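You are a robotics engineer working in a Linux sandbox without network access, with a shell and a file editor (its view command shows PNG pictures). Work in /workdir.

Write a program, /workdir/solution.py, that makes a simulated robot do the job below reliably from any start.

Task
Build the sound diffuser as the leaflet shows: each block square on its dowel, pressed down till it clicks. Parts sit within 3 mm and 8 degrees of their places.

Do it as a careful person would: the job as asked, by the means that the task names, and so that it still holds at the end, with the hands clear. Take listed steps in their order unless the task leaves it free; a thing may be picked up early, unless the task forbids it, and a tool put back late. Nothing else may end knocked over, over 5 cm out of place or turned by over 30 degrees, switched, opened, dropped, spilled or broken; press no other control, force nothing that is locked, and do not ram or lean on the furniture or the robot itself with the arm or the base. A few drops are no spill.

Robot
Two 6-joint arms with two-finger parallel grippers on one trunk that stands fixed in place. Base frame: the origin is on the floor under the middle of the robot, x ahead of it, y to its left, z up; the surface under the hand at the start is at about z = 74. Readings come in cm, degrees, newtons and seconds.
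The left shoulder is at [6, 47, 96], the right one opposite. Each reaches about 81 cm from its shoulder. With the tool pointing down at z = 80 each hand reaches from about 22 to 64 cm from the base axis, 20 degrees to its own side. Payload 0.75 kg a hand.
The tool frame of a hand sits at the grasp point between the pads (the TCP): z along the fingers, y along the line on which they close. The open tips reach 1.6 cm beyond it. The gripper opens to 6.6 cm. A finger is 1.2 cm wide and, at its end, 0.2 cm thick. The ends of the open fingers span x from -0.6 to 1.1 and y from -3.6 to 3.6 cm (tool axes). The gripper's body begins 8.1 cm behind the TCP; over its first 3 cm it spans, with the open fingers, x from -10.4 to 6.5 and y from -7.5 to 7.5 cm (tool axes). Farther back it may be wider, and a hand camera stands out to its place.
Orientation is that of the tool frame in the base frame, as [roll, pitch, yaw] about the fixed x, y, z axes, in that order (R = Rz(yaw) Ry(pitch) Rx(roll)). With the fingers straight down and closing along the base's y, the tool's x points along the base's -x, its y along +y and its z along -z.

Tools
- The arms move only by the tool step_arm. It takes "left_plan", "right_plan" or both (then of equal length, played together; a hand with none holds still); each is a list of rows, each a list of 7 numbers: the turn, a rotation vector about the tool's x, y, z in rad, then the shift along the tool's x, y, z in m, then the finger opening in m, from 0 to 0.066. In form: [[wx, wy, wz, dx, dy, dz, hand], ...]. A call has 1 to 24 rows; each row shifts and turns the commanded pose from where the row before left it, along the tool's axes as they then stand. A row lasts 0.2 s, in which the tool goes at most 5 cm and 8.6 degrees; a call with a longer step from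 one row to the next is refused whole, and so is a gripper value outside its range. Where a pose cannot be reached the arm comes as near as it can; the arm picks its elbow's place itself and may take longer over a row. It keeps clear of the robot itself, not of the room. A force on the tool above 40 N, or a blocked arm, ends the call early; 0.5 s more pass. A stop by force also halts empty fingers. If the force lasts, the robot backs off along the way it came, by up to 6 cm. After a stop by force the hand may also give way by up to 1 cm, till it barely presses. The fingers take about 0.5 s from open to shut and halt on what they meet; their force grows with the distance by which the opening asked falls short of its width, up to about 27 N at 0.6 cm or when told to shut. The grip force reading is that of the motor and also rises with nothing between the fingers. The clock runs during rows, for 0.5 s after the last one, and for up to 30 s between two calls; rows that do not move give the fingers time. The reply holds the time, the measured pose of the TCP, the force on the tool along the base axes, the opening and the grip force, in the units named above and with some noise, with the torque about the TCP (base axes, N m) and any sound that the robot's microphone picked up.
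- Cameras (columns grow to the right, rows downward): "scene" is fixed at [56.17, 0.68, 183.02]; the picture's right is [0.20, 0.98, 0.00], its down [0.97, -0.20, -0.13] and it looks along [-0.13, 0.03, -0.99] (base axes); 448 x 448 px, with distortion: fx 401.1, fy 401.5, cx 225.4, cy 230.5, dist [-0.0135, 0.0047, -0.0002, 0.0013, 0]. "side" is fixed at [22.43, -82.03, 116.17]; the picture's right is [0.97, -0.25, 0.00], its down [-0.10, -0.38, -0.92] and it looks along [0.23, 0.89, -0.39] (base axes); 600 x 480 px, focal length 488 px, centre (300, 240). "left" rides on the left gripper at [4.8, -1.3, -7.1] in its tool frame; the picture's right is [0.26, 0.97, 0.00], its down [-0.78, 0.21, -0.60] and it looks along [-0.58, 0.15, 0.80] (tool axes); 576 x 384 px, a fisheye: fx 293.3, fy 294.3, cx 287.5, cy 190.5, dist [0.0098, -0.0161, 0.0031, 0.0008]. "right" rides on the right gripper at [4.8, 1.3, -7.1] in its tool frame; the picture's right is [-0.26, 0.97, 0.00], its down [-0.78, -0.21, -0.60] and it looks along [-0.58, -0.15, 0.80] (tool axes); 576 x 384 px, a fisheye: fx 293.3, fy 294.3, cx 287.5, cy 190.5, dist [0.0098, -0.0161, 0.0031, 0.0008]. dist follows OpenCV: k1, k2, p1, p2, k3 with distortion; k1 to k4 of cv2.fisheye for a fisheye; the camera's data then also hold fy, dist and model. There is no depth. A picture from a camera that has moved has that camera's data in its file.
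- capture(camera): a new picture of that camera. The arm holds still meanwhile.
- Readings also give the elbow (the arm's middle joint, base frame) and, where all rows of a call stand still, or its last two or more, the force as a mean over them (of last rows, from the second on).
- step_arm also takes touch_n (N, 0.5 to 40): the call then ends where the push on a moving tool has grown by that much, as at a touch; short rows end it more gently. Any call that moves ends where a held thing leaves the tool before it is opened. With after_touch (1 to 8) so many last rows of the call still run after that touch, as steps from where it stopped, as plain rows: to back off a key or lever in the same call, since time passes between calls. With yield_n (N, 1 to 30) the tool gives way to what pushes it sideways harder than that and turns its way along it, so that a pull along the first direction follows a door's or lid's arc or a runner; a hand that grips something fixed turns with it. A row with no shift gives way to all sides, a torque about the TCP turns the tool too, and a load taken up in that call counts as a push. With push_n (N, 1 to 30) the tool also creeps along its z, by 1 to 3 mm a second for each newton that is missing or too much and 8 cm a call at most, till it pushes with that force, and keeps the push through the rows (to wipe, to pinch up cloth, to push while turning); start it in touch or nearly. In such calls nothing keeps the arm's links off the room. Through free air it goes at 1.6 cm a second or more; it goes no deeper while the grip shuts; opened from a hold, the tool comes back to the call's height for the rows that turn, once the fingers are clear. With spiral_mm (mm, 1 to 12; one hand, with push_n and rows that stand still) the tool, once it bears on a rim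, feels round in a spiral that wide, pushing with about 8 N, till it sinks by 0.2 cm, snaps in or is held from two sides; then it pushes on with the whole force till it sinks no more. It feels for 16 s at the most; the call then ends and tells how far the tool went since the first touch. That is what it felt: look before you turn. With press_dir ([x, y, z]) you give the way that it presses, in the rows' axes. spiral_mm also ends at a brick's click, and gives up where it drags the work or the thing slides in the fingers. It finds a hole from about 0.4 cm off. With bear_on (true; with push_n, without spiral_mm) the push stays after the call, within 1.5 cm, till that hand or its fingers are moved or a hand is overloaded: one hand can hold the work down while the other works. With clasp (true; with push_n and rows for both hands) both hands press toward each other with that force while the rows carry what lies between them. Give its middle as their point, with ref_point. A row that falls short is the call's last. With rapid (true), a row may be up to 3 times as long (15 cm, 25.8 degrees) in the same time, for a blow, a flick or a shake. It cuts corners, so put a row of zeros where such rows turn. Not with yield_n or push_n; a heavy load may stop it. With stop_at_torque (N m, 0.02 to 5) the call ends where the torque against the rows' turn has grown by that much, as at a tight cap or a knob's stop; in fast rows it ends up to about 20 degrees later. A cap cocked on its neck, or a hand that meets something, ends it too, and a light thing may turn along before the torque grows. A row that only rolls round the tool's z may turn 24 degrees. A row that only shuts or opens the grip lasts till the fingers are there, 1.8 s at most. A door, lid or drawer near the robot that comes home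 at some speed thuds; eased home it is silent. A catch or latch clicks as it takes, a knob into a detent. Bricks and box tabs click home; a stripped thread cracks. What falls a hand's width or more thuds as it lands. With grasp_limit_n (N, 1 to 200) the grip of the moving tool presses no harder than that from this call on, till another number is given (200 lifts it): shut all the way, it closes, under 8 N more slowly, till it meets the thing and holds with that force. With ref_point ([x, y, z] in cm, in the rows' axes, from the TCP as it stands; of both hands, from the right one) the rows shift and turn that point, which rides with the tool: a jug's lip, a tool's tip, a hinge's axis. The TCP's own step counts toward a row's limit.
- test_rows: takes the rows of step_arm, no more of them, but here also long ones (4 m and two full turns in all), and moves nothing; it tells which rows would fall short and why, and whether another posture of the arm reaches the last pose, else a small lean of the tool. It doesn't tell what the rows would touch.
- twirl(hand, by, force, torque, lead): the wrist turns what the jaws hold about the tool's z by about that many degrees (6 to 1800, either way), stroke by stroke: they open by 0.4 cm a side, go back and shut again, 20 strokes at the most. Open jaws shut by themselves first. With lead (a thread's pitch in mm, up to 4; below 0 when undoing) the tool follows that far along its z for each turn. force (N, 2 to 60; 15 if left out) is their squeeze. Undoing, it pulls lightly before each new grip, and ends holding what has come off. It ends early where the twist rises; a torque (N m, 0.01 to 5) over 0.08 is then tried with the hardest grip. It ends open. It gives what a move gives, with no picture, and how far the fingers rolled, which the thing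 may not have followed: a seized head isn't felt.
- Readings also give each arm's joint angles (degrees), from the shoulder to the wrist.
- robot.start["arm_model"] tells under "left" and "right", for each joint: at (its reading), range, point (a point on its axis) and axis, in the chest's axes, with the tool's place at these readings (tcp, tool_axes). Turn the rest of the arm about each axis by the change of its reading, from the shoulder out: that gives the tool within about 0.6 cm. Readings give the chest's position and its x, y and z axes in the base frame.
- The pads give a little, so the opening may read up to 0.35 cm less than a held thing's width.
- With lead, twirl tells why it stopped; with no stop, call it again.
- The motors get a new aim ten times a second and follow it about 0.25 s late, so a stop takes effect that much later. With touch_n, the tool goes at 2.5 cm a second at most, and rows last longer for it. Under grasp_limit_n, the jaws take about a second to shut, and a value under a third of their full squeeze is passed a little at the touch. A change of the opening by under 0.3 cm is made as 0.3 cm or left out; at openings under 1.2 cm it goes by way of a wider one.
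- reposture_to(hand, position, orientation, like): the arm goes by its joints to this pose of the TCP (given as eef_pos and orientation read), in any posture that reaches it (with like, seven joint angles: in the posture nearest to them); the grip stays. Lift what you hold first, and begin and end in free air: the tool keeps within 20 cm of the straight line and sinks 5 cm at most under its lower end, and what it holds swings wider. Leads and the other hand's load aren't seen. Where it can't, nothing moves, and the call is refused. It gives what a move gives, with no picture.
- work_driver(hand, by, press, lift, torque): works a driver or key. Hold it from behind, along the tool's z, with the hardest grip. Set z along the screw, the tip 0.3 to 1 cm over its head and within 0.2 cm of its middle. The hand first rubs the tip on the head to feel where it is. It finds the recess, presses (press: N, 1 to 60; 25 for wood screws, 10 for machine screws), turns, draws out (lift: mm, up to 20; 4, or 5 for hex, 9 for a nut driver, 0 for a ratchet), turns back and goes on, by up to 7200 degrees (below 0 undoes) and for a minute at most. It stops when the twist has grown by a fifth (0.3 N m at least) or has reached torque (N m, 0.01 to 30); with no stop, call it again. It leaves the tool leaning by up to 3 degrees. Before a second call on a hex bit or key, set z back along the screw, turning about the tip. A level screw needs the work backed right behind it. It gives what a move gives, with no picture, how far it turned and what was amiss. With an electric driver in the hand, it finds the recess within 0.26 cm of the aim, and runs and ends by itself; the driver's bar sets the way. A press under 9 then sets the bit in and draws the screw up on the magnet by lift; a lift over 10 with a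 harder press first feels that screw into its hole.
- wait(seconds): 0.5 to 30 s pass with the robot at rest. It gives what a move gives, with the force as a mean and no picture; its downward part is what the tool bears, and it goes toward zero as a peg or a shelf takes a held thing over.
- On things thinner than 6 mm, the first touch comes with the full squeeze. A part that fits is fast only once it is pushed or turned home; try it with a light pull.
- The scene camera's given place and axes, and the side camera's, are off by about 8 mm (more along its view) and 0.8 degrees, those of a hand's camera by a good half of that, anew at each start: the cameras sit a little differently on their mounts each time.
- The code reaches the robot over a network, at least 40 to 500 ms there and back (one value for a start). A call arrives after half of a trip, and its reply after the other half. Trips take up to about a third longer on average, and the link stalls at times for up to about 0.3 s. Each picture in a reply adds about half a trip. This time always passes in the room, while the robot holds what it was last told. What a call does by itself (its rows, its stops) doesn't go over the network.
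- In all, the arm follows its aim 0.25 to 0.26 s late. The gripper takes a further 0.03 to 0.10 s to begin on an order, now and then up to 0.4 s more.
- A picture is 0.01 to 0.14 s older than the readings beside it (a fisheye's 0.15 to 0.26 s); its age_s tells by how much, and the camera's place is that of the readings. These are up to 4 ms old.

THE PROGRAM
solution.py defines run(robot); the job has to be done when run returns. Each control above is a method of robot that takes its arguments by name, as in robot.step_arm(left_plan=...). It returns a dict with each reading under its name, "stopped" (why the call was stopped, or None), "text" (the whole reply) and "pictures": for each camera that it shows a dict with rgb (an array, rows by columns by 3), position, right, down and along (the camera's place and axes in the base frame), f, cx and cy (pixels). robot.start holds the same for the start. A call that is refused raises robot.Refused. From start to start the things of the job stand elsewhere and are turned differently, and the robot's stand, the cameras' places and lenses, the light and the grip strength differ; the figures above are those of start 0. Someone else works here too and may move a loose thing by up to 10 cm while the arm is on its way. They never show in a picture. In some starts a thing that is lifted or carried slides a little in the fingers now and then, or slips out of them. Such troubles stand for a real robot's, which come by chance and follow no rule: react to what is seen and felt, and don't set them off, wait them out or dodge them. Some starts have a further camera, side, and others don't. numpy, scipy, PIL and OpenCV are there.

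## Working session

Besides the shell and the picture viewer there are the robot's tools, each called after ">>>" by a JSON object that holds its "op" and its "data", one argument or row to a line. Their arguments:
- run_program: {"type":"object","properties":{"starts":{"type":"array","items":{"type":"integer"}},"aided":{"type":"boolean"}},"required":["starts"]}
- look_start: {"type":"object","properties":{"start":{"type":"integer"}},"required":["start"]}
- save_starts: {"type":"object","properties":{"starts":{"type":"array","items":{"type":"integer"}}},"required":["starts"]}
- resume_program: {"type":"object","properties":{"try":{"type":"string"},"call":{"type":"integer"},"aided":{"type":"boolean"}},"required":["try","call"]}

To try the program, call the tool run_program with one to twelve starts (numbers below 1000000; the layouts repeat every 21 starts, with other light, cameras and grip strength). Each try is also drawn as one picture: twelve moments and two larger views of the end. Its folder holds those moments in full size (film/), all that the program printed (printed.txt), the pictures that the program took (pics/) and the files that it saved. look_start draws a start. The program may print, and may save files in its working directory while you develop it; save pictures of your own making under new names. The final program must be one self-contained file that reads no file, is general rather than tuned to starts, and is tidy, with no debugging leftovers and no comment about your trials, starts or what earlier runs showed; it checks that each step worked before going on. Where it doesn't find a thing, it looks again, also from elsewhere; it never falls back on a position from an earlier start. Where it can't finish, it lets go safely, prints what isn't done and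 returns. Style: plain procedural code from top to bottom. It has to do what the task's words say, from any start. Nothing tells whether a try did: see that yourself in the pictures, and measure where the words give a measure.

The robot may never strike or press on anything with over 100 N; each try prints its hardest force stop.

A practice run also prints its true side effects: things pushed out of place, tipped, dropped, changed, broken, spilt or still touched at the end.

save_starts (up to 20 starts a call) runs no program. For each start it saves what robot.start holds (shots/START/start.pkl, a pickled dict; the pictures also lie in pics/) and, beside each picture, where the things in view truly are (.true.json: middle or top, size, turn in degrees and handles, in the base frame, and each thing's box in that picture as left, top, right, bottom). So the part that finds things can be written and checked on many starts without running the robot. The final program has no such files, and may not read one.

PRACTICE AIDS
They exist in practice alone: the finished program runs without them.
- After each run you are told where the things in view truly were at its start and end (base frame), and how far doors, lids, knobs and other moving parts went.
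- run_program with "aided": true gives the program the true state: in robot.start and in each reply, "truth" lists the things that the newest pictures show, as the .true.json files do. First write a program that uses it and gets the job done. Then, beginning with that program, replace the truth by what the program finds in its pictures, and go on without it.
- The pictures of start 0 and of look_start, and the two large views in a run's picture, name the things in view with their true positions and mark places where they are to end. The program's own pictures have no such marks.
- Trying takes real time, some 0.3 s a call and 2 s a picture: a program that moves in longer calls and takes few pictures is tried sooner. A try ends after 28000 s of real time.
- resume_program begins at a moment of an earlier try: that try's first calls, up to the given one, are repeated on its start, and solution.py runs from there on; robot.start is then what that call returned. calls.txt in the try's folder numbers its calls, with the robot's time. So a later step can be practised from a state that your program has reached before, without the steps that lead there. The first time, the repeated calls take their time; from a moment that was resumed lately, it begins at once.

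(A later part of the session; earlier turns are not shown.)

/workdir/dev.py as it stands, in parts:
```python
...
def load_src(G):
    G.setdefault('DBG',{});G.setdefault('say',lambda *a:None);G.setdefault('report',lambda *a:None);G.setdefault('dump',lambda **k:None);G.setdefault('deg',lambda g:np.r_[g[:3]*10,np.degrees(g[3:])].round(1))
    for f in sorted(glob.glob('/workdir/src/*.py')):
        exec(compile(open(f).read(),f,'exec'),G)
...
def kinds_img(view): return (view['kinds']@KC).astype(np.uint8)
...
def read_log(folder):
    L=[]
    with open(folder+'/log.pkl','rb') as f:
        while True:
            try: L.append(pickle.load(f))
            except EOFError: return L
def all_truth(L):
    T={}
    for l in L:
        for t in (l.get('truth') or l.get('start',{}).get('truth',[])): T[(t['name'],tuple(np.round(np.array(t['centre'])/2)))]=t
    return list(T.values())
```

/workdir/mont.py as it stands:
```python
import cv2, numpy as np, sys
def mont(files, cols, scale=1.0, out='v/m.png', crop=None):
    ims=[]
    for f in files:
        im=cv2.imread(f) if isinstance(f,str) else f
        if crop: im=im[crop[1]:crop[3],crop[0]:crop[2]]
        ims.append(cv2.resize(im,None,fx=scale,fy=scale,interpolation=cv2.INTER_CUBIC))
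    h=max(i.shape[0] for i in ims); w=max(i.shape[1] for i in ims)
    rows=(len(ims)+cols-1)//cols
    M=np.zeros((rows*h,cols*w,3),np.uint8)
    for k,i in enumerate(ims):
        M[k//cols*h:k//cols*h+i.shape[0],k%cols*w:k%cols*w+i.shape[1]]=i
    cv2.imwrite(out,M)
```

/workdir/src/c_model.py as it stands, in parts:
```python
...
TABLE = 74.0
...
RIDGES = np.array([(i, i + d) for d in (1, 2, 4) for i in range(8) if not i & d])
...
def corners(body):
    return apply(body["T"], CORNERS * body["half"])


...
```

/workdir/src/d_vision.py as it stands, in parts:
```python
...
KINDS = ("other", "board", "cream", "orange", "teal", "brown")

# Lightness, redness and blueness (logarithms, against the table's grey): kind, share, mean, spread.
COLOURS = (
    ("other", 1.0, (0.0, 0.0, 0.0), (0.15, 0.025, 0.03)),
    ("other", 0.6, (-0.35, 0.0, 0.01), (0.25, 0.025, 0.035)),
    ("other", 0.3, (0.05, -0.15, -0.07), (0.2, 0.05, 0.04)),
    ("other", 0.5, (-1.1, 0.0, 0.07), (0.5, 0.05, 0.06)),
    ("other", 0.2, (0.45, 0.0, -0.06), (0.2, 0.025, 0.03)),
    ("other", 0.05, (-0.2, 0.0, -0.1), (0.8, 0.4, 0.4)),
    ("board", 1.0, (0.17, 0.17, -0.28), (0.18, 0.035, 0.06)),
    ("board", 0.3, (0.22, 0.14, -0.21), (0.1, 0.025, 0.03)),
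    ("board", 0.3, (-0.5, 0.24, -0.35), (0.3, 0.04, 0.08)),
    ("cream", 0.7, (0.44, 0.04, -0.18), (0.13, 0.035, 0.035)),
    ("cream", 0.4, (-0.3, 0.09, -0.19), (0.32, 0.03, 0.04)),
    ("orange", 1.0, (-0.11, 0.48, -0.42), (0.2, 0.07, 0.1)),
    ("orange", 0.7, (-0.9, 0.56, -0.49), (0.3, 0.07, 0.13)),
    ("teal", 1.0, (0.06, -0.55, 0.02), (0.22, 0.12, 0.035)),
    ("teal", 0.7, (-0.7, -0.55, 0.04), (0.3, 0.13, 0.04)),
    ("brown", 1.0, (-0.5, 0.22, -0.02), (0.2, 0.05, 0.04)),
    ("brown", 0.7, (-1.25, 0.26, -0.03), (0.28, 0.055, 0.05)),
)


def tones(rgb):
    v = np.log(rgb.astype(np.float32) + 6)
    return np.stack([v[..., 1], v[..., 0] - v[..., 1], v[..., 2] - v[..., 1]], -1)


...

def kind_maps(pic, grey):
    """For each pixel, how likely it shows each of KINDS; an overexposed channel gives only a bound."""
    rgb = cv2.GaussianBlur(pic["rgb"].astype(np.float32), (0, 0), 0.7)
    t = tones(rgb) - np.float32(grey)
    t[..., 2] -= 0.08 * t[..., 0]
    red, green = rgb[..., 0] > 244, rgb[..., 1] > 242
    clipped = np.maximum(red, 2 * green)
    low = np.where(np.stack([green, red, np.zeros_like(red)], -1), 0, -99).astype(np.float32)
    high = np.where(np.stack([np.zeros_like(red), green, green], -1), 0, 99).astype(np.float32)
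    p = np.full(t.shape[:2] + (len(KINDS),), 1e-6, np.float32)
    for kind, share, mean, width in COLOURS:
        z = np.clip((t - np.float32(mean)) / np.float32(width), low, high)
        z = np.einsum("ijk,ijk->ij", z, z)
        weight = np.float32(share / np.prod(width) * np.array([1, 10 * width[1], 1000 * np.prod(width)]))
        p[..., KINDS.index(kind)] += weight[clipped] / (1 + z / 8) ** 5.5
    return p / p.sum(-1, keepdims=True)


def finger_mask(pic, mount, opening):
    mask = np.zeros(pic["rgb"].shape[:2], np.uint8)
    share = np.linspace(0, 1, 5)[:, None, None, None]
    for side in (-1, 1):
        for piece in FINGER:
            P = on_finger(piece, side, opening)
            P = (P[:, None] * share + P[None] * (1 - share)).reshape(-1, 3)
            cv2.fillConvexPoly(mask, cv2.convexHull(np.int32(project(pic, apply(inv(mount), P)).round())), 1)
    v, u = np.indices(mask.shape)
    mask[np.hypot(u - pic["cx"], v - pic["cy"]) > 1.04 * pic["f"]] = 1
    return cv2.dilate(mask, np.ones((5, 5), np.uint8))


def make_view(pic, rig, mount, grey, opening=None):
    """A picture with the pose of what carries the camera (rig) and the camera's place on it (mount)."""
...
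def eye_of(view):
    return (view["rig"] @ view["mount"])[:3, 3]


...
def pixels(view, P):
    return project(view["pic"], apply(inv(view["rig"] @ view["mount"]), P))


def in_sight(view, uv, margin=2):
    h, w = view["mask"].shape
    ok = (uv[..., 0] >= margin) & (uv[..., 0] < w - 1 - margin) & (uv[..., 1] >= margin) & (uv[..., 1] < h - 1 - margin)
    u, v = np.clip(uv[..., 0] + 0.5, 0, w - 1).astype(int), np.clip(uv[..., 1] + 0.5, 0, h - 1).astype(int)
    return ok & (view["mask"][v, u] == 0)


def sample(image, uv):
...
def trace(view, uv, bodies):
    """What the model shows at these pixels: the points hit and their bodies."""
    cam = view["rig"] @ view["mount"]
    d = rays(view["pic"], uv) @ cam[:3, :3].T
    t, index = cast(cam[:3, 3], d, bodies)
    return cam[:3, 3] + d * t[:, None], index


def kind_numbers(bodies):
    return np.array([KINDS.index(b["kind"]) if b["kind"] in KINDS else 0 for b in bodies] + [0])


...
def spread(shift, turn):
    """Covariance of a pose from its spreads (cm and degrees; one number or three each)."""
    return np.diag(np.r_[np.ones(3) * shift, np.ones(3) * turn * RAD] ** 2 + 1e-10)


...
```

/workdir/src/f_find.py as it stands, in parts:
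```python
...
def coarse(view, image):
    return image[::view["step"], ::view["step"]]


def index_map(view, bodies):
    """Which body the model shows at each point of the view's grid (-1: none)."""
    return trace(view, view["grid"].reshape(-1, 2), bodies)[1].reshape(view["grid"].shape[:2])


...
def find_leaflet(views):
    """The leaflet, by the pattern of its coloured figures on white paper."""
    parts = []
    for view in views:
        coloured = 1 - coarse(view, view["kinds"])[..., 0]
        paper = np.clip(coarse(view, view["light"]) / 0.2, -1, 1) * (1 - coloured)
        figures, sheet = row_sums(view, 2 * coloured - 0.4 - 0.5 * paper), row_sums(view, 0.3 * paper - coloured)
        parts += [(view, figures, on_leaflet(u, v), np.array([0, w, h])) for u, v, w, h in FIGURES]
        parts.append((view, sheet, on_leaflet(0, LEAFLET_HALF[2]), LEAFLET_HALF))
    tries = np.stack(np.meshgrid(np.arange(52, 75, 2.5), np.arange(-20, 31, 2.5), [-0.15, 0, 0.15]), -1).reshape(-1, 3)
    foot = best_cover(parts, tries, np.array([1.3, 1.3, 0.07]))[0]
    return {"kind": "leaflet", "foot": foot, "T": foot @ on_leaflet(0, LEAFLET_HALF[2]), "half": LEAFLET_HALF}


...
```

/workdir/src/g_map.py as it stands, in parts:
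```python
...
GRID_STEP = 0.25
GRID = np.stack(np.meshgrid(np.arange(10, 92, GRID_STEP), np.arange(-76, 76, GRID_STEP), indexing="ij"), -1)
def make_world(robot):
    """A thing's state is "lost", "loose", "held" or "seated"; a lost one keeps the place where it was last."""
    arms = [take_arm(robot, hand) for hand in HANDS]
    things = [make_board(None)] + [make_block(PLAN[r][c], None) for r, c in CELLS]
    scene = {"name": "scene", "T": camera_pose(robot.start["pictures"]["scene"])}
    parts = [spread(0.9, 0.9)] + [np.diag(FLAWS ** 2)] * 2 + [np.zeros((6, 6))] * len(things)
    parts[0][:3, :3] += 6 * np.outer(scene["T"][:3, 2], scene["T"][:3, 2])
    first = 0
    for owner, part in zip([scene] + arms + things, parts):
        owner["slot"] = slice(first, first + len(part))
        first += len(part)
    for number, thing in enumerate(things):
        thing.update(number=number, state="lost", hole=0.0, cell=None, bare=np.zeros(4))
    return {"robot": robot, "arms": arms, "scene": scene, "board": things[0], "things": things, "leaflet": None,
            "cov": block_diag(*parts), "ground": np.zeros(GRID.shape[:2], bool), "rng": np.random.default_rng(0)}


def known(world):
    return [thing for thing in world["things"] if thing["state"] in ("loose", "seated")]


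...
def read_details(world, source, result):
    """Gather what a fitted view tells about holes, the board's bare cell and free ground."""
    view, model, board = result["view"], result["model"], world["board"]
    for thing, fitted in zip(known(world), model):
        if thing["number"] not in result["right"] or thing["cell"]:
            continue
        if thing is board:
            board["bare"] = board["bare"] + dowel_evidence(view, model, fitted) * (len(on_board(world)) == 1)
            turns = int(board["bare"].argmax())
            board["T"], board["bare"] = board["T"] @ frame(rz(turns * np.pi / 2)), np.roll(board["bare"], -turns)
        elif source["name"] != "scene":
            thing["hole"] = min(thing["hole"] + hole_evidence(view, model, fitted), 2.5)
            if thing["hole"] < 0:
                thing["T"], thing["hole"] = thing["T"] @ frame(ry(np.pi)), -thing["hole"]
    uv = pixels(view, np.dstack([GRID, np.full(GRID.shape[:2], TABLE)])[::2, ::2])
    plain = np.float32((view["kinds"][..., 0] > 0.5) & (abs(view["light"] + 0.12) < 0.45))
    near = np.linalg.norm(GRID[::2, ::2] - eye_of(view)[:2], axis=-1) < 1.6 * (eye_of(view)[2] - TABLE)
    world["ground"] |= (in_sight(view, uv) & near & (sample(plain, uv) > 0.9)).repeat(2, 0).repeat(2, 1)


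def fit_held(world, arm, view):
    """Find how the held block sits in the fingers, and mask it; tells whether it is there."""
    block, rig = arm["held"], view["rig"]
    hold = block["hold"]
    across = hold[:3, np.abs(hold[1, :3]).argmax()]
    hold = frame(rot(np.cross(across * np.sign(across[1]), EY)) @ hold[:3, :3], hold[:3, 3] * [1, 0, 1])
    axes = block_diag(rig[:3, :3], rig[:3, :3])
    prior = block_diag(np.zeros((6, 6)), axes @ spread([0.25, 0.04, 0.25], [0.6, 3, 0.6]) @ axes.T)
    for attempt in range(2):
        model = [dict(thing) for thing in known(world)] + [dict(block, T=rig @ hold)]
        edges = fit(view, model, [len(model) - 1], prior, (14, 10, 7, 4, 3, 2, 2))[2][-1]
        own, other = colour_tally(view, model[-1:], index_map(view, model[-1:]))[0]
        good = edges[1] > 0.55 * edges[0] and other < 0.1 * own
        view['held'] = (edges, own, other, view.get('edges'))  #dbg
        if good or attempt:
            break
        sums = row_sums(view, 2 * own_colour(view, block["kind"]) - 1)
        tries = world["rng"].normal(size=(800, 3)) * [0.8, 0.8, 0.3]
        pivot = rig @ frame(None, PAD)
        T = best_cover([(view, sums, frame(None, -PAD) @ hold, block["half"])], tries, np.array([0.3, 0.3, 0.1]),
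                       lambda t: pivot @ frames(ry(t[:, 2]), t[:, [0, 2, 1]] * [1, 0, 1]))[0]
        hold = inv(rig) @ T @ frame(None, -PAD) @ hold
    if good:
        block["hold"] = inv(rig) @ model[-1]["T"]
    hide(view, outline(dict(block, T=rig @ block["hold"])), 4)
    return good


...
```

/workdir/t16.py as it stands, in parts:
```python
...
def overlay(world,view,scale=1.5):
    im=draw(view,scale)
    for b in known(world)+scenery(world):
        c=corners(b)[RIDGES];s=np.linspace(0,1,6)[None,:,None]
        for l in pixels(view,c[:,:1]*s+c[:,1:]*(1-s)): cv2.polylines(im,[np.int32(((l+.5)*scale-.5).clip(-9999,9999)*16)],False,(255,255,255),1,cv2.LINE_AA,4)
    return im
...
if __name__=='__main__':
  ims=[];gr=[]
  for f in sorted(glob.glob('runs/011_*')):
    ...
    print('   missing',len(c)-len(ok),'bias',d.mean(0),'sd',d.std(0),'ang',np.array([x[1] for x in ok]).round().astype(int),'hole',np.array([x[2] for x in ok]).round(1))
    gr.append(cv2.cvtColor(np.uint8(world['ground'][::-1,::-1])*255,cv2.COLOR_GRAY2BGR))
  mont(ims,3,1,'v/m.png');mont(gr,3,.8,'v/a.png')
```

View /workdir/v/a.png

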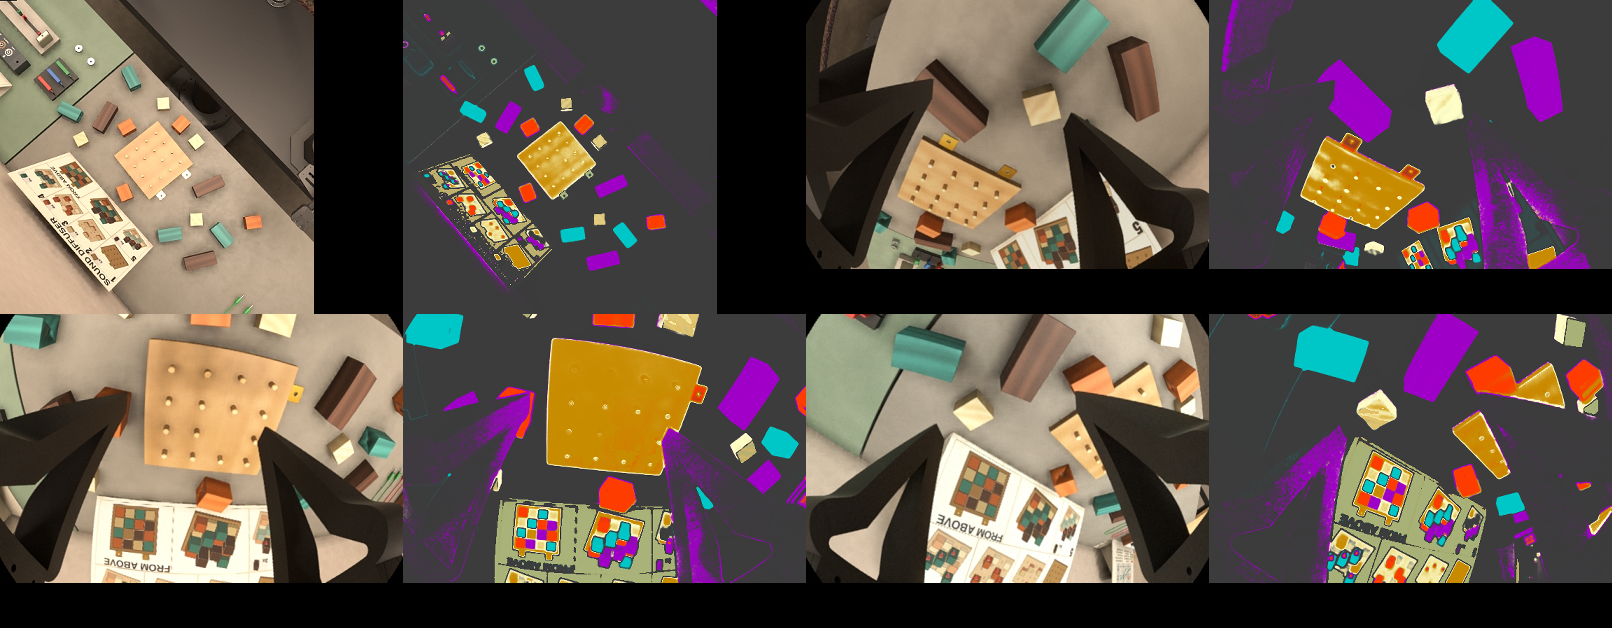

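```bash
cd /workdir; python3 - <<'EOF'
s=open('src/d_vision.py').read()
a=s.index('def kind_maps');b=s.index('def finger_mask')
s=s[:a]+'''def kind_maps(pic, grey):
    """For each pixel, how likely it shows each of KINDS; an overexposed red gives only a bound."""
    rgb = cv2.GaussianBlur(pic["rgb"].astype(np.float32), (0, 0), 0.7)
    t = tones(rgb) - np.float32(grey)
    t[..., 2] -= 0.08 * t[..., 0]
    clipped = rgb[..., 0] > 244
    p = np.full(t.shape[:2] + (len(KINDS),), 1e-6, np.float32)
    for kind, share, mean, width in COLOURS:
        z = (t - np.float32(mean)) / np.float32(width)
        z[..., 1] *= ~clipped | (z[..., 1] > 0)
        weight = np.float32(share / np.prod(width)) * np.where(clipped, np.float32(10 * width[1]), np.float32(1))
        p[..., KINDS.index(kind)] += weight / (1 + np.einsum("ijk,ijk->ij", z, z) / 8) ** 5.5
    p /= p.sum(-1, keepdims=True)
    glare = np.clip((rgb[..., 1:2] - 222) / 16, 0, 1) * clipped[..., None]
    return p * (1 - glare) + glare * np.float32([kind == "cream" for kind in KINDS])


'''+s[b:]
open('src/d_vision.py','w').write(s)
s=open('src/f_find.py').read()
s=s.replace('''coloured = 1 - coarse(view, view["kinds"])[..., 0]
''','''coloured = (1 - coarse(view, view["kinds"])[..., 0]) * (coarse(view, view["light"]) < 0.27)
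''')
open('src/f_find.py','w').write(s)
s=open('src/g_map.py').read()
a=s.index('    uv = pixels(view, np.dstack([GRID');b=s.index('def fit_held')
s=s[:a]+'''    uv = pixels(view, np.dstack([GRID, np.full(GRID.shape[:2], TABLE)])[::2, ::2])
    plain = (view["kinds"][..., 0] > 0.5) & (abs(view["light"] + 0.15) < 0.5)
    hidden = cv2.dilate(np.uint8(index_map(view, model) >= 0), np.ones((5, 5)))
    near = np.linalg.norm(GRID[::2, ::2] - eye_of(view)[:2], axis=-1) < 1.6 * (eye_of(view)[2] - TABLE)
    seen = in_sight(view, uv) & near & (sample(hidden, uv / view["step"]) == 0)
    vote = (seen * (2 * sample(np.float32(plain), uv) - 1.1)).repeat(2, 0).repeat(2, 1)
    world["ground"] = np.clip(world["ground"] + vote, -3, 3)
    for thing in known(world):
        cv2.fillConvexPoly(world["ground"], footprint(thing, 2.5), 3)


def footprint(body, margin):
    """The grid cells round a body as seen from above."""
    P = corners(dict(body, half=body["half"] + margin))
    return cv2.convexHull(np.int32(((P[:, :2] - GRID[0, 0]) / GRID_STEP).round()[:, ::-1]))


'''+s[b:]
s=s.replace('np.zeros(GRID.shape[:2], bool)','np.zeros(GRID.shape[:2])')
open('src/g_map.py','w').write(s)
s=open('t16.py').read()
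s=s.replace("np.uint8(world['ground'][::-1,::-1])*255","np.uint8(world['ground'][::-1,::-1]>0)*255")
s=s.replace("    gr.append(","""    for x,b in zip(c,B):
        if x and min(x[1],180-x[1])>4:
            for v in views:
                uv=pixels(v,b['T'][:3,3])
                if in_sight(v,uv,25): k=np.int32(uv*3);bad.append(overlay(world,v,3)[max(0,k[1]-100):k[1]+100,max(0,k[0]-100):k[0]+100])
    gr.append(""").replace("ims=[];gr=[]","ims=[];gr=[];bad=[]")+"  if bad: mont(bad,8,1,'v/b.png')\n"
open('t16.py','w').write(s)
EOF
python3 t16.py 31 34 36 21 25 29| cut -c1-250; python3 -c "
from mont import *
mont(['v/a.png','v/b.png'],1,1,'v/m.png')"
```

```text
21  16/16/0 16/13/0 16/7/0 16/10/0 16/8/0 16/14/0 16/8/0 16/12/0 16/8/0 16/16/0 t 7.8 0.5 leaf [68.07  2.31] [67.22  1.89] bare [ 4.72 -4.73 -4.67 -4.65]
   missing 0 bias [ 0.79 -0.18  0.  ] sd [0.14 0.21 0.  ] ang [0 0 0 0 0 1 0 1 0 0 1 0 0 1 0 0] hole [0.  2.5 2.5 1.7 2.5 1.2 2.1 0.2 1.4 1.4 1.4 2.3 2.  1.3 0.5 0.5]
25  16/16/0 16/13/0 16/8/0 16/12/0 16/8/0 16/9/0 16/10/0 16/10/0 16/6/0 16/16/0 t 7.7 0.5 leaf [67.57  6.17] [66.78  6.58] bare [ 5.61 -4.69 -3.74 -4.66]
   missing 0 bias [ 0.63 -0.27  0.  ] sd [0.19 0.19 0.01] ang [  1   0   0   0   0   0   1   0 179   0   1   0 180   0   0   1] hole [0.  2.5 2.5 1.8 2.5 0.  0.  0.  0.  2.5 0.5 0.  0.  1.3 1.  1.2]
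29  16/15/0 16/12/0 16/8/0 16/11/0 16/9/0 16/11/0 16/9/0 16/8/0 16/6/0 16/15/0 t 8.0 0.5 leaf [64.9   8.73] [65.66  7.85] bare [ 7.53 -4.37 -3.59 -4.49]
   missing 0 bias [-0.48  0.48  0.  ] sd [0.14 0.19 0.  ] ang [  0   0   0   0   0   1   0   0   1   0 180   0   0   0   0   0] hole [0.  1.  1.9 2.  1.  1.9 2.  0.6 0.1 0.  0.  0.6 1.  0.  0.9 0.3]
31  15/15/0 15/11/0 14/7/0 15/11/0 14/6/0 14/11/0 15/10/0 15/9/0 15/5/0 16/15/0 t 11.2 0.5 leaf [67.01 13.5 ] [66.58 12.85] bare [ 3.89 -4.18 -4.83 -3.8 ]
   missing 1 bias [0.35 0.27 0.  ] sd [0.11 0.22 0.  ] ang [  0   0   0   0 180 179   0   0 180   0   0   7 180   0   0] hole [0.  0.  2.5 1.  0.  0.  2.3 1.1 0.  2.2 2.3 0.6 0.  0.4 0.6]
34  16/16/0 16/15/0 16/9/0 16/12/0 16/6/0 16/15/0 16/7/0 16/13/0 16/9/0 16/15/0 t 7.2 0.5 leaf [61.31 -8.35] [62.58 -7.88] bare [ 4.42 -5.87 -3.77 -2.65]
   missing 0 bias [-0.59 -0.51  0.  ] sd [0.25 0.2  0.  ] ang [  1   0   0   0   0   0 180   1   1   1 179   1   0   1   1   9] hole [0.  2.1 1.  1.7 1.  2.3 0.  2.5 1.3 0.8 0.  0.7 1.1 1.6 1.2 2.3]
36  16/16/0 16/11/0 16/7/0 16/9/0 16/8/0 16/12/0 16/7/0 16/9/0 16/7/0 16/14/0 t 7.6 0.5 leaf [63.71  6.6 ] [64.83  6.92] bare [ 5.66 -3.69 -4.75 -3.72]
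   missing 0 bias [-0.19 -0.15  0.  ] sd [0.14 0.22 0.  ] ang [ 1  0  0  0  0  0  0  0  0  0 21  0  1  0  0  1] hole [0.  1.6 2.5 2.  2.  1.  0.2 0.4 1.  1.4 0.7 0.2 1.  1.7 1.4 2.5]
```

View /workdir/v/m.png

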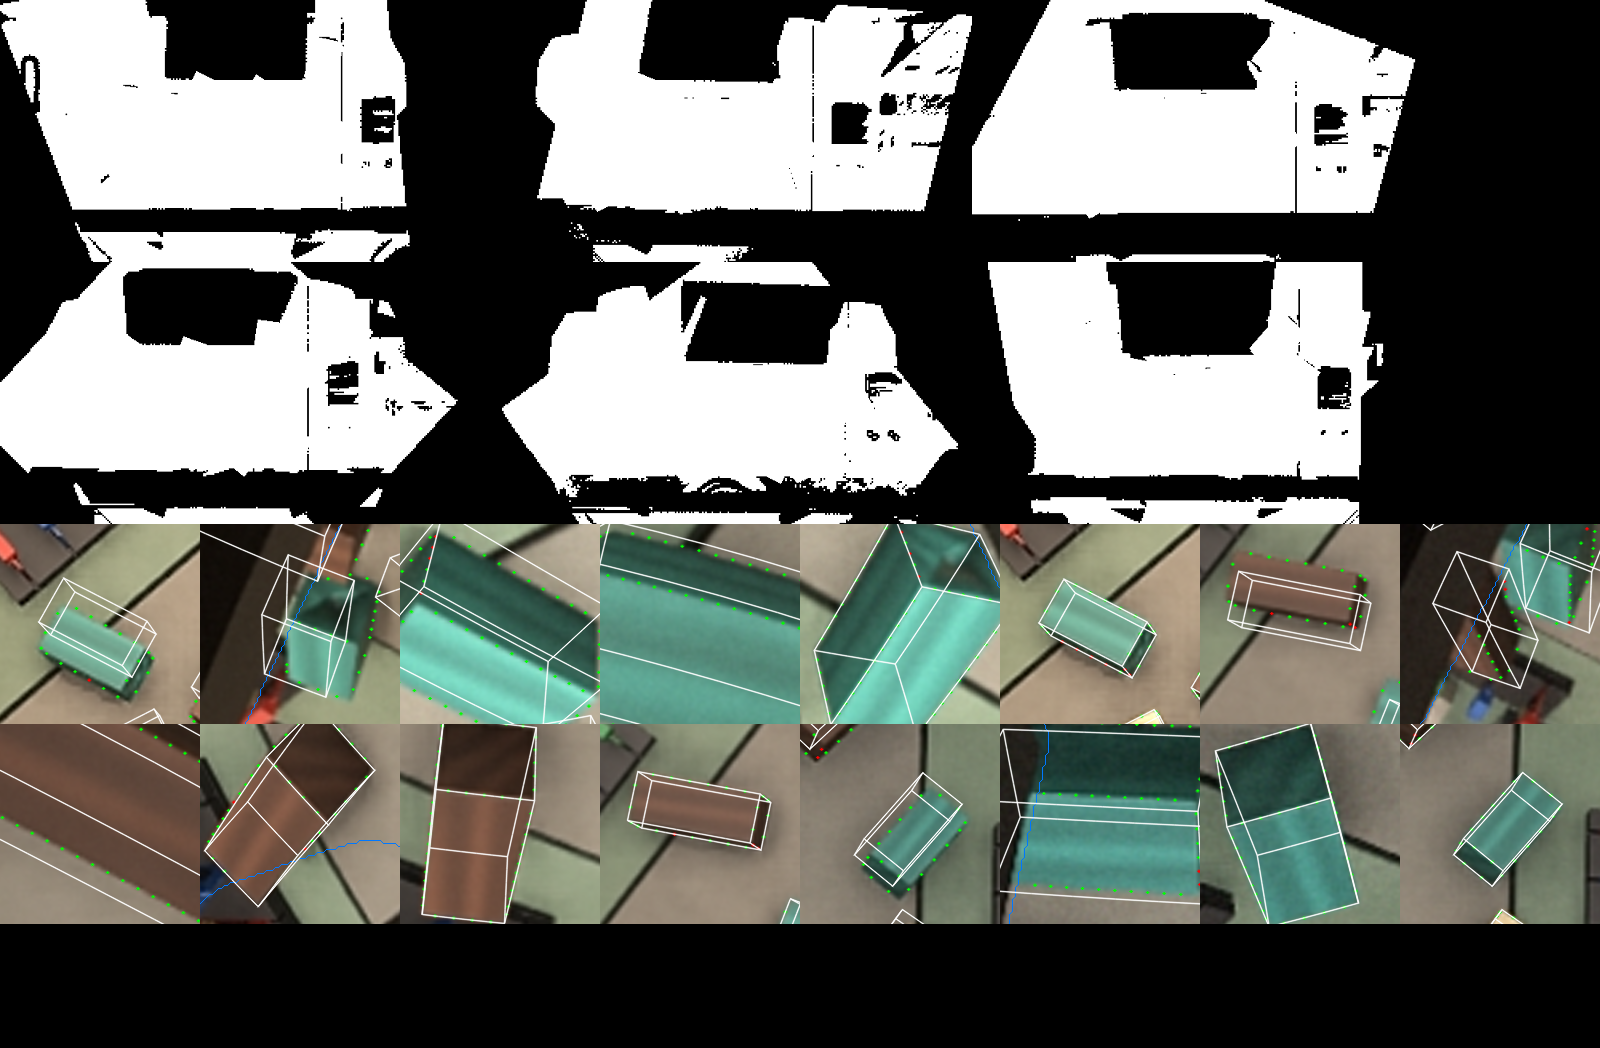

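```bash
cd /workdir; python3 - <<'EOF'
from dev import *
for st,c in (('31',[33.3,-13.8]),('31',[56.4,-18.8]),('34',[46,-36]),('36',[55.6,-24.8])):
    L=read_log('runs/011_start'+st);out=[]
    for l in L:
        for t in (l.get('truth') or l.get('start',{}).get('truth',[])):
            if np.hypot(*(np.array(t['centre'][:2])-c))<4: out.append((t['centre'][:2],t['yaw']))
    print(st,out)
EOF
python3 t16.py 31 -v | grep -v "try [otb]" | cut -c1-200 | sed 's/np.float64//g; s/array//g'
```

```text
31 [([33.3, -13.8], -107.0), ([33.3, -13.8], -107.0), ([33.3, -13.8], -107.0), ([33.3, -13.8], -107.0), ([33.3, -13.8], -107.0), ([33.3, -13.8], -107.0), ([33.3, -13.8], -107.0), ([33.3, -13.8], -107.0), ([33.3, -13.8], -107.0), ([33.3, -13.8], -107.0), ([33.3, -13.8], -107.0)]
31 [([56.4, -18.8], -77.0), ([56.4, -18.8], -77.0), ([56.4, -18.8], -77.0), ([56.4, -18.8], -77.0), ([56.4, -18.8], -77.0), ([56.4, -18.8], -77.0), ([56.4, -18.8], -77.0), ([56.4, -18.8], -77.0), ([56.4, -18.8], -77.0), ([56.4, -18.8], -77.0), ([56.4, -18.8], -77.0)]
34 [([48.8, -34.5], 107.0), ([48.8, -34.5], 107.0), ([48.8, -34.5], 107.0), ([48.8, -34.5], 107.0), ([48.8, -34.5], 107.0), ([48.8, -34.5], 107.0), ([48.8, -34.5], 107.0), ([48.8, -34.5], 107.0), ([48.8, -34.5], 107.0), ([48.8, -34.5], 107.0), ([48.8, -34.5], 107.0)]
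36 [([55.6, -24.8], 122.0), ([55.6, -24.8], 122.0), ([55.6, -24.8], 122.0), ([55.6, -24.8], 122.0), ([55.6, -24.8], 122.0), ([55.6, -24.8], 122.0), ([55.6, -24.8], 122.0), ([55.6, -24.8], 122.0), ([55.6, -24.8], 122.0), ([55.6, -24.8], 122.0), ([55.6, -24.8], 122.0)]
        try cream [((0.92), 64, ([61.45, -7.42, 75.25]))]
        try cream [((1.0), 55, ([33.13,  2.14, 75.25])), ((0.86), 47, ([33.12,  2.09, 76.  ]))]
        try cream [((0.92), 44, ([50.93, 37.55, 75.25])), ((0.83), 44, ([50.68, 37.77, 76.  ]))]
        try cream [(0.0, 52, ([33.8 , 18.76, 75.25])), (0.0, 42, ([33.87, 18.9 , 76.  ]))]
        try cream [((0.38), 2, ([40.54, 15.74, 76.  ]))]
        try cream [(0.0, 7, ([44.32, 23.52, 76.  ]))]
      WRONG [('cream', None, ([32.45,  1.63, 75.25]), ([30., 23.]), (50.0), (62.0))]
        try cream [((0.21), 89, ([43.62, 14.28, 75.25]))]
        try cream [(0.0, 6, ([40.37, 13.22, 76.  ]))]
        try cream [(0.0, 40, ([42.48, 20.87, 75.25])), (0.0, 33, ([43.79, 21.31, 76.  ]))]
        try cream []
        try cream [((1.0), 174, ([32.66, 18.02, 75.25]))]
      WRONG [('cream', None, ([50.07, 37.19, 75.25]), ([31., 26.]), (40.0), (69.0))]
        try cream []
        try cream [((0.21), 174, ([ 69.63, -42.21,  75.25])), ((0.33), 149, ([ 68.61, -41.74,  76.  ]))]
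        try cream [(0.0, 14, ([49.96, 37.  , 75.25]))]
        try cream [((0.96), 162, ([31.53,  0.42, 75.25])), (0.0, 132, ([32.17, -0.1 , 76.  ]))]
      WRONG [('orange', None, ([32.1 ,  9.99, 76.  ]), ([18., 18.]), (34.0), (63.0))]
        try cream [(0.0, 45, ([39.44, 13.71, 75.25])), (0.0, 43, ([39.21, 13.03, 76.  ]))]
        try cream [((0.55), 17, ([71.33, -8.36, 76.  ]))]
31  15/15/0 15/11/0 14/7/0 15/11/0 14/6/0 14/11/0 15/10/0 15/9/0 15/5/0 16/15/0 t 10.9 0.5 leaf [67.01 13.5 ] [66.58 12.85] bare [ 3.89 -4.18 -4.83 -3.8 ]
   missing 1 bias [0.35 0.27 0.  ] sd [0.11 0.22 0.  ] ang [  0   0   0   0 180 179   0   0 180   0   0   7 180   0   0] hole [0.  0.  2.5 1.  0.  0.  2.3 1.1 0.  2.2 2.3 0.6 0.  0.4 0.6]
```

```bash
cd /workdir; python3 - <<'EOF'
from dev import *
load_src(globals())
D=pickle.load(open('fitted.pkl','rb'));ims=[]
def box(im,v,b,scale):
    c=corners(b)[RIDGES];s=np.linspace(0,1,6)[None,:,None]
    for l in pixels(v,c[:,:1]*s+c[:,1:]*(1-s)): cv2.polylines(im,[np.int32(((l+.5)*scale-.5).clip(-9999,9999)*16)],False,(255,255,255),1,cv2.LINE_AA,4)
for st,c in (('31',[56.4,-18.8]),('34',[48.8,-34.5]),('36',[55.6,-24.8])):
  for d in D:
    if d['f'][-2:]==st and d['k'] in (0,8):
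        v=dict(pic=d['pic'],rig=d['rig'],mount=d['mount'],mask=d['mask']);b=min(d['bodies'],key=lambda b:np.hypot(*(b['T'][:2,3]-c)))
        im=cv2.resize(d['pic']['rgb'][...,::-1],None,fx=3,fy=3);box(im,v,b,3);k=np.int32(pixels(v,b['T'][:3,3])*3)
        if k.min()>0: ims.append(im[max(0,k[1]-130):k[1]+130,max(0,k[0]-130):k[0]+130])
  print([t for t in all_truth(read_log('runs/011_start'+st)) if np.hypot(*(np.array(t['centre'][:2])-c))<2])
ims=[i for i in ims if i.size]
for d in D:
    if d['f'][-2:]=='31' and d['k'] in (2,4):
        ims+=[d['pic']['rgb'][:260,:260,::-1],kinds_img(dict(kinds=kind_maps(d['pic'],d['grey'])))[:260,:260]];print(np.exp(d['grey'][0]),d['grey'])
mont(ims,6,1,'v/a.png')
EOF
```

```text
[{'name': 'teal diffuser block', 'centre': [56.4, -18.8, 76.0], 'size': [4.0, 4.0, 7.5], 'yaw': -77.0, 'tilt': 90, 'foot_top_z': [74.0, 78.0]}]
[{'name': 'brown diffuser block', 'centre': [48.8, -34.5, 76.0], 'size': [4.0, 4.0, 10.0], 'yaw': 107.0, 'tilt': 90, 'foot_top_z': [74.0, 78.0]}]
[{'name': 'teal diffuser block', 'centre': [55.6, -24.8, 76.0], 'size': [4.0, 4.0, 7.5], 'yaw': 122.0, 'tilt': 90, 'foot_top_z': [74.0, 78.0]}]
150.0 [ 5.01  0.11 -0.17]
153.0 [ 5.03  0.11 -0.16]
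```

View /workdir/v/a.png

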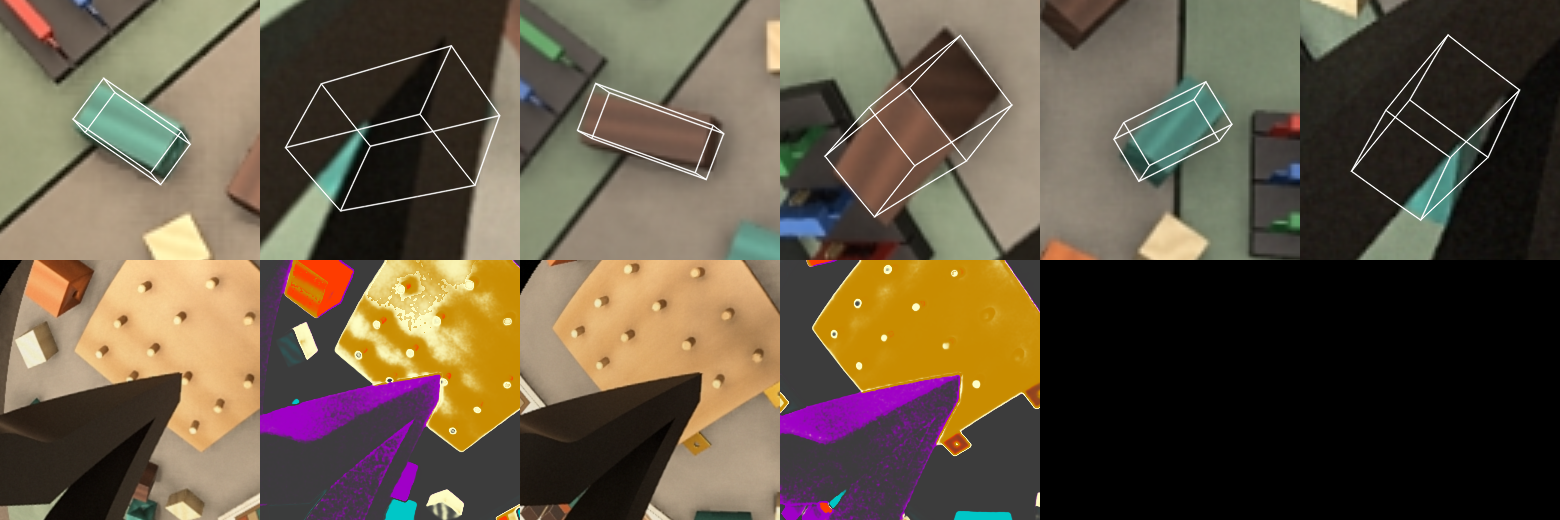

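```bash
cd /workdir; python3 - <<'EOF'
from dev import *
load_src(globals())
D=pickle.load(open('fitted.pkl','rb'))
for st in ('31','24','25','34','41'):
  for cam in ('scene','left','right'):
    P=[d['pic'] for d in D if d['f'][-2:]==st and d['cam']==cam];m=np.max([cv2.blur(p['rgb'],(3,3)) for p in P],0)
    v,u=np.indices(m.shape[:2]);r=np.hypot(u-m.shape[1]/2,v-m.shape[0]/2)/np.hypot(*m.shape[:2])*2
    print(st,cam,[tuple(int(x) for x in m[(r>a)&(r<a+.1)].max(0)[:2]) for a in np.arange(0,.9,.1)])
EOF
```

```text
31 scene [(255, 238), (255, 255), (255, 255), (255, 255), (255, 252), (255, 255), (255, 255), (255, 255), (237, 223)]
31 left [(255, 250), (255, 246), (255, 255), (255, 255), (255, 255), (255, 255), (255, 255), (255, 255), (248, 239)]
31 right [(255, 254), (255, 255), (255, 255), (255, 255), (255, 255), (255, 255), (255, 255), (255, 255), (255, 255)]
24 scene [(238, 192), (255, 252), (255, 249), (239, 201), (240, 202), (251, 240), (220, 193), (208, 182), (207, 182)]
24 left [(255, 237), (255, 235), (255, 237), (255, 238), (255, 237), (255, 237), (255, 237), (255, 235), (247, 215)]
24 right [(255, 255), (255, 255), (255, 255), (255, 255), (255, 255), (255, 255), (255, 255), (255, 255), (255, 255)]
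25 scene [(251, 221), (248, 220), (255, 220), (255, 228), (254, 225), (239, 216), (239, 214), (237, 215), (231, 206)]
25 left [(255, 236), (255, 241), (255, 237), (255, 237), (255, 240), (255, 250), (255, 240), (255, 255), (255, 255)]
25 right [(255, 255), (255, 255), (255, 255), (255, 255), (255, 255), (255, 255), (255, 255), (255, 255), (255, 255)]
34 scene [(255, 241), (255, 239), (244, 201), (255, 248), (249, 222), (255, 255), (255, 255), (253, 235), (199, 182)]
34 left [(244, 225), (248, 227), (252, 229), (252, 229), (248, 228), (253, 233), (252, 232), (255, 239), (255, 240)]
34 right [(255, 254), (255, 255), (255, 255), (255, 255), (255, 255), (255, 255), (255, 255), (255, 255), (255, 255)]
41 scene [(254, 213), (255, 215), (239, 186), (255, 246), (240, 201), (241, 208), (245, 224), (237, 215), (221, 188)]
41 left [(255, 242), (255, 246), (255, 248), (255, 251), (255, 250), (255, 255), (255, 255), (255, 255), (255, 255)]
41 right [(254, 237), (255, 243), (255, 247), (255, 249), (255, 250), (255, 255), (255, 255), (255, 255), (255, 253)]
```

```bash
cd /workdir; python3 - <<'EOF'
s=open('src/d_vision.py').read()
a=s.index('COLOURS = (');b=s.index('def tones')
s=s[:a]+'''COLOURS = (
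    ("other", 1.0, (0.0, 0.0, 0.0), (0.15, 0.025, 0.03)),
    ("other", 0.6, (-0.35, 0.0, 0.01), (0.25, 0.025, 0.035)),
    ("other", 0.4, (0.08, -0.15, -0.08), (0.12, 0.035, 0.03)),
    ("other", 0.2, (-0.3, -0.15, -0.06), (0.2, 0.04, 0.04)),
    ("other", 0.5, (-1.1, 0.0, 0.07), (0.5, 0.05, 0.06)),
    ("other", 0.2, (0.45, 0.0, -0.06), (0.15, 0.018, 0.022)),
    ("other", 0.05, (-0.2, 0.0, -0.1), (0.8, 0.4, 0.4)),
    ("board", 1.0, (0.17, 0.17, -0.28), (0.18, 0.03, 0.06)),
    ("board", 0.3, (0.2, 0.11, -0.26), (0.08, 0.04, 0.04)),
    ("board", 0.3, (-0.5, 0.24, -0.35), (0.3, 0.04, 0.08)),
    ("cream", 0.7, (0.44, 0.03, -0.18), (0.12, 0.035, 0.035)),
    ("cream", 0.4, (0.36, -0.08, -0.07), (0.08, 0.04, 0.08)),
    ("cream", 0.4, (-0.3, 0.09, -0.19), (0.3, 0.03, 0.035)),
    ("orange", 1.0, (-0.11, 0.48, -0.42), (0.2, 0.07, 0.1)),
    ("orange", 0.3, (0.03, 0.32, -0.35), (0.12, 0.05, 0.07)),
    ("orange", 0.7, (-0.9, 0.56, -0.49), (0.3, 0.07, 0.13)),
    ("teal", 1.0, (0.06, -0.55, 0.02), (0.22, 0.12, 0.035)),
    ("teal", 0.7, (-0.7, -0.55, 0.04), (0.3, 0.13, 0.04)),
    ("brown", 1.0, (-0.5, 0.22, -0.02), (0.2, 0.05, 0.04)),
    ("brown", 0.7, (-1.25, 0.26, -0.03), (0.28, 0.055, 0.05)),
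)


'''+s[b:]
a=s.index('def kind_maps');b=s.index('def finger_mask')
s=s[:a]+'''def kind_maps(pic, grey):
    """For each pixel, how likely it shows each of KINDS."""
    t = tones(cv2.GaussianBlur(pic["rgb"].astype(np.float32), (0, 0), 0.7)) - np.float32(grey)
    t[..., 2] -= 0.08 * t[..., 0]
    p = np.full(t.shape[:2] + (len(KINDS),), 1e-6, np.float32)
    for kind, share, mean, width in COLOURS:
        z = (t - np.float32(mean)) / np.float32(width)
        p[..., KINDS.index(kind)] += np.float32(share / np.prod(width)) / (1 + np.einsum("ijk,ijk->ij", z, z) / 8) ** 5.5
    return p / p.sum(-1, keepdims=True)


'''+s[b:]
s=s.replace("# Lightness, redness and blueness (logarithms, against the table's grey): kind, share, mean, spread.","# Lightness, redness and blueness (logarithms, against the table's grey) in light, glare and shade:\n# kind, share, mean, spread.")
open('src/d_vision.py','w').write(s)
EOF
cat > t18.py <<'EOF'
from dev import *
load_src(globals())
D=pickle.load(open('fitted.pkl','rb'));acc={};ims=[]
for d in D:
    if d['sup']<.74: continue
    v=make_view(d['pic'],d['rig'],d['mount'],d['grey'],None if d['cam']=='scene' else 6.6);ix=index_map(v,d['bodies']);k=kind_numbers(d['bodies'])[ix].astype(np.uint8)
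    ker=np.ones((3,3),np.uint8);pure=(cv2.erode(k,ker)==cv2.dilate(k,ker))&(coarse(v,cv2.dilate(v['mask'],np.ones((15,15),np.uint8)))==0)
    P=trace(v,v['grid'].reshape(-1,2),d['bodies'])[0].reshape(k.shape+(3,));pure&=(k>0)|((P[...,0]>30)&(P[...,0]<56)&(abs(P[...,1])<45))
    c=coarse(v,v['kinds']).argmax(-1)
    acc[d['f'][-2:],d['cam']]=acc.get((d['f'][-2:],d['cam']),0)+np.bincount(k[pure]*6+c[pure],minlength=36).reshape(6,6)
for key,M in acc.items():
    M=M/np.maximum(M.sum(1,keepdims=True),1);print(key,np.diag(M),[(KINDS[i],KINDS[j],round(float(M[i,j]),2)) for i in range(6) for j in range(6) if i!=j and M[i,j]>.06])
EOF
python3 t18.py; python3 t16.py 31 24 | cut -c1-250
```

```text
('21', 'scene') [0.99 1.   1.   1.   1.   1.  ] []
('21', 'left') [0.99 1.   0.99 1.   0.95 1.  ] []
('21', 'right') [0.99 0.99 0.99 1.   1.   1.  ] []
('24', 'scene') [0.99 0.99 1.   1.   1.   1.  ] []
('24', 'left') [1.   0.99 0.99 1.   1.   0.99] []
('24', 'right') [0.99 0.83 1.   1.   1.   1.  ] [('board', 'cream', 0.17)]
('25', 'scene') [1.   0.99 1.   1.   1.   1.  ] []
('25', 'left') [1.   0.99 1.   1.   1.   1.  ] []
('25', 'right') [0.99 0.99 0.99 1.   1.   0.97] []
('26', 'left') [1.   0.99 1.   1.   1.   1.  ] []
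('26', 'right') [1.   0.99 1.   0.99 1.   1.  ] []
('29', 'scene') [0.99 0.97 1.   1.   1.   1.  ] []
('29', 'left') [1.   0.99 1.   0.96 1.   1.  ] []
('29', 'right') [0.99 0.99 1.   0.99 1.   0.99] []
('31', 'scene') [0.98 0.29 0.99 1.   1.   1.  ] [('board', 'cream', 0.71)]
('31', 'left') [0.99 0.92 0.99 0.97 1.   1.  ] [('board', 'cream', 0.08)]
('31', 'right') [0.99 0.8  0.98 0.93 1.   1.  ] [('board', 'cream', 0.2), ('orange', 'board', 0.07)]
('34', 'scene') [1.   0.99 1.   1.   1.   1.  ] []
('34', 'left') [1.   1.   0.98 0.99 1.   1.  ] []
('34', 'right') [1.   0.96 1.   0.99 1.   0.97] []
('36', 'scene') [0.99 1.   1.   1.   0.98 1.  ] []
('36', 'left') [1.   0.99 1.   0.99 1.   0.99] []
('36', 'right') [0.99 0.99 1.   1.   0.96 1.  ] []
('41', 'scene') [1.   0.99 1.   1.   1.   1.  ] []
('41', 'left') [1.   1.   0.99 0.99 0.98 1.  ] []
('41', 'right') [1.   0.99 1.   1.   1.   1.  ] []
24  16/16/0 16/12/0 16/12/0 16/12/0 16/9/0 16/14/0 16/9/0 16/10/0 16/7/0 16/16/0 t 6.7 0.4 leaf [66.01 -3.73] [66.9  -3.56] bare [ 4.66 -5.72 -4.67 -5.29]
   missing 0 bias [ 0.74 -0.51  0.  ] sd [0.28 0.28 0.  ] ang [  0   0   0   0   0   0   1   0 179   0   1   1   1   1   1   1] hole [0.  2.  2.5 1.1 1.5 0.  0.6 1.2 0.  1.2 1.5 0.1 0.4 0.4 0.4 0.4]
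31  16/16/0 16/11/0 16/8/0 16/11/0 16/7/0 16/12/0 16/10/0 15/8/0 15/5/0 16/16/0 t 7.7 0.4 leaf [67.03 13.44] [66.59 12.86] bare [ 3.89 -4.17 -4.83 -3.8 ]
   missing 0 bias [ 0.31  0.3  -0.  ] sd [0.1  0.21 0.  ] ang [  0   0   0   0   0 180 179   0   0   0   0   0   7   0   0   0] hole [0.  2.5 0.  2.5 1.7 0.  0.  2.3 1.1 0.  2.2 1.9 0.6 0.  0.4 0.6]
```

```bash
cd /workdir; cat >> t18.py <<'EOF'
for d in D:
    if (d['f'][-2:],d['cam']) in (('31','scene'),('31','right'),('24','right')):
        v=make_view(d['pic'],d['rig'],d['mount'],d['grey'],None if d['cam']=='scene' else 6.6);k=kind_numbers(d['bodies'])[index_map(v,d['bodies'])]
        m=(cv2.erode(np.uint8(k==1),np.ones((3,3)))>0)&(coarse(v,v['kinds']).argmax(-1)==2)&(coarse(v,v['mask'])==0)
        if m.sum()>100:
            c=coarse(v,d['pic']['rgb'])[m];t=tones(c)-d['grey'];t[:,2]-=.08*t[:,0];print(d['f'][-2:],d['k'],m.sum(),np.median(c,0),np.median(t,0),t.std(0),np.exp(d['grey'][0]))
EOF
python3 t18.py | tail -8
```

```text
('36', 'right') [0.99 0.99 1.   1.   0.96 1.  ] []
('41', 'scene') [1.   0.99 1.   1.   1.   1.  ] []
('41', 'left') [1.   1.   0.99 0.99 0.98 1.  ] []
('41', 'right') [1.   0.99 1.   1.   1.   1.  ] []
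24 7 1562 [255. 224. 156.] [ 0.31  0.01 -0.22] [0.04 0.04 0.03] 167.99998
31 0 1012 [255. 210. 151.] [ 0.24  0.07 -0.18] [0.03 0.03 0.01] 170.00002
31 8 421 [255. 228. 165.] [ 0.31  0.04 -0.21] [0.03 0.03 0.03] 171.99997
31 9 110 [255. 235. 164.] [ 0.32  0.01 -0.24] [0.03 0.03 0.05] 174.99998
```

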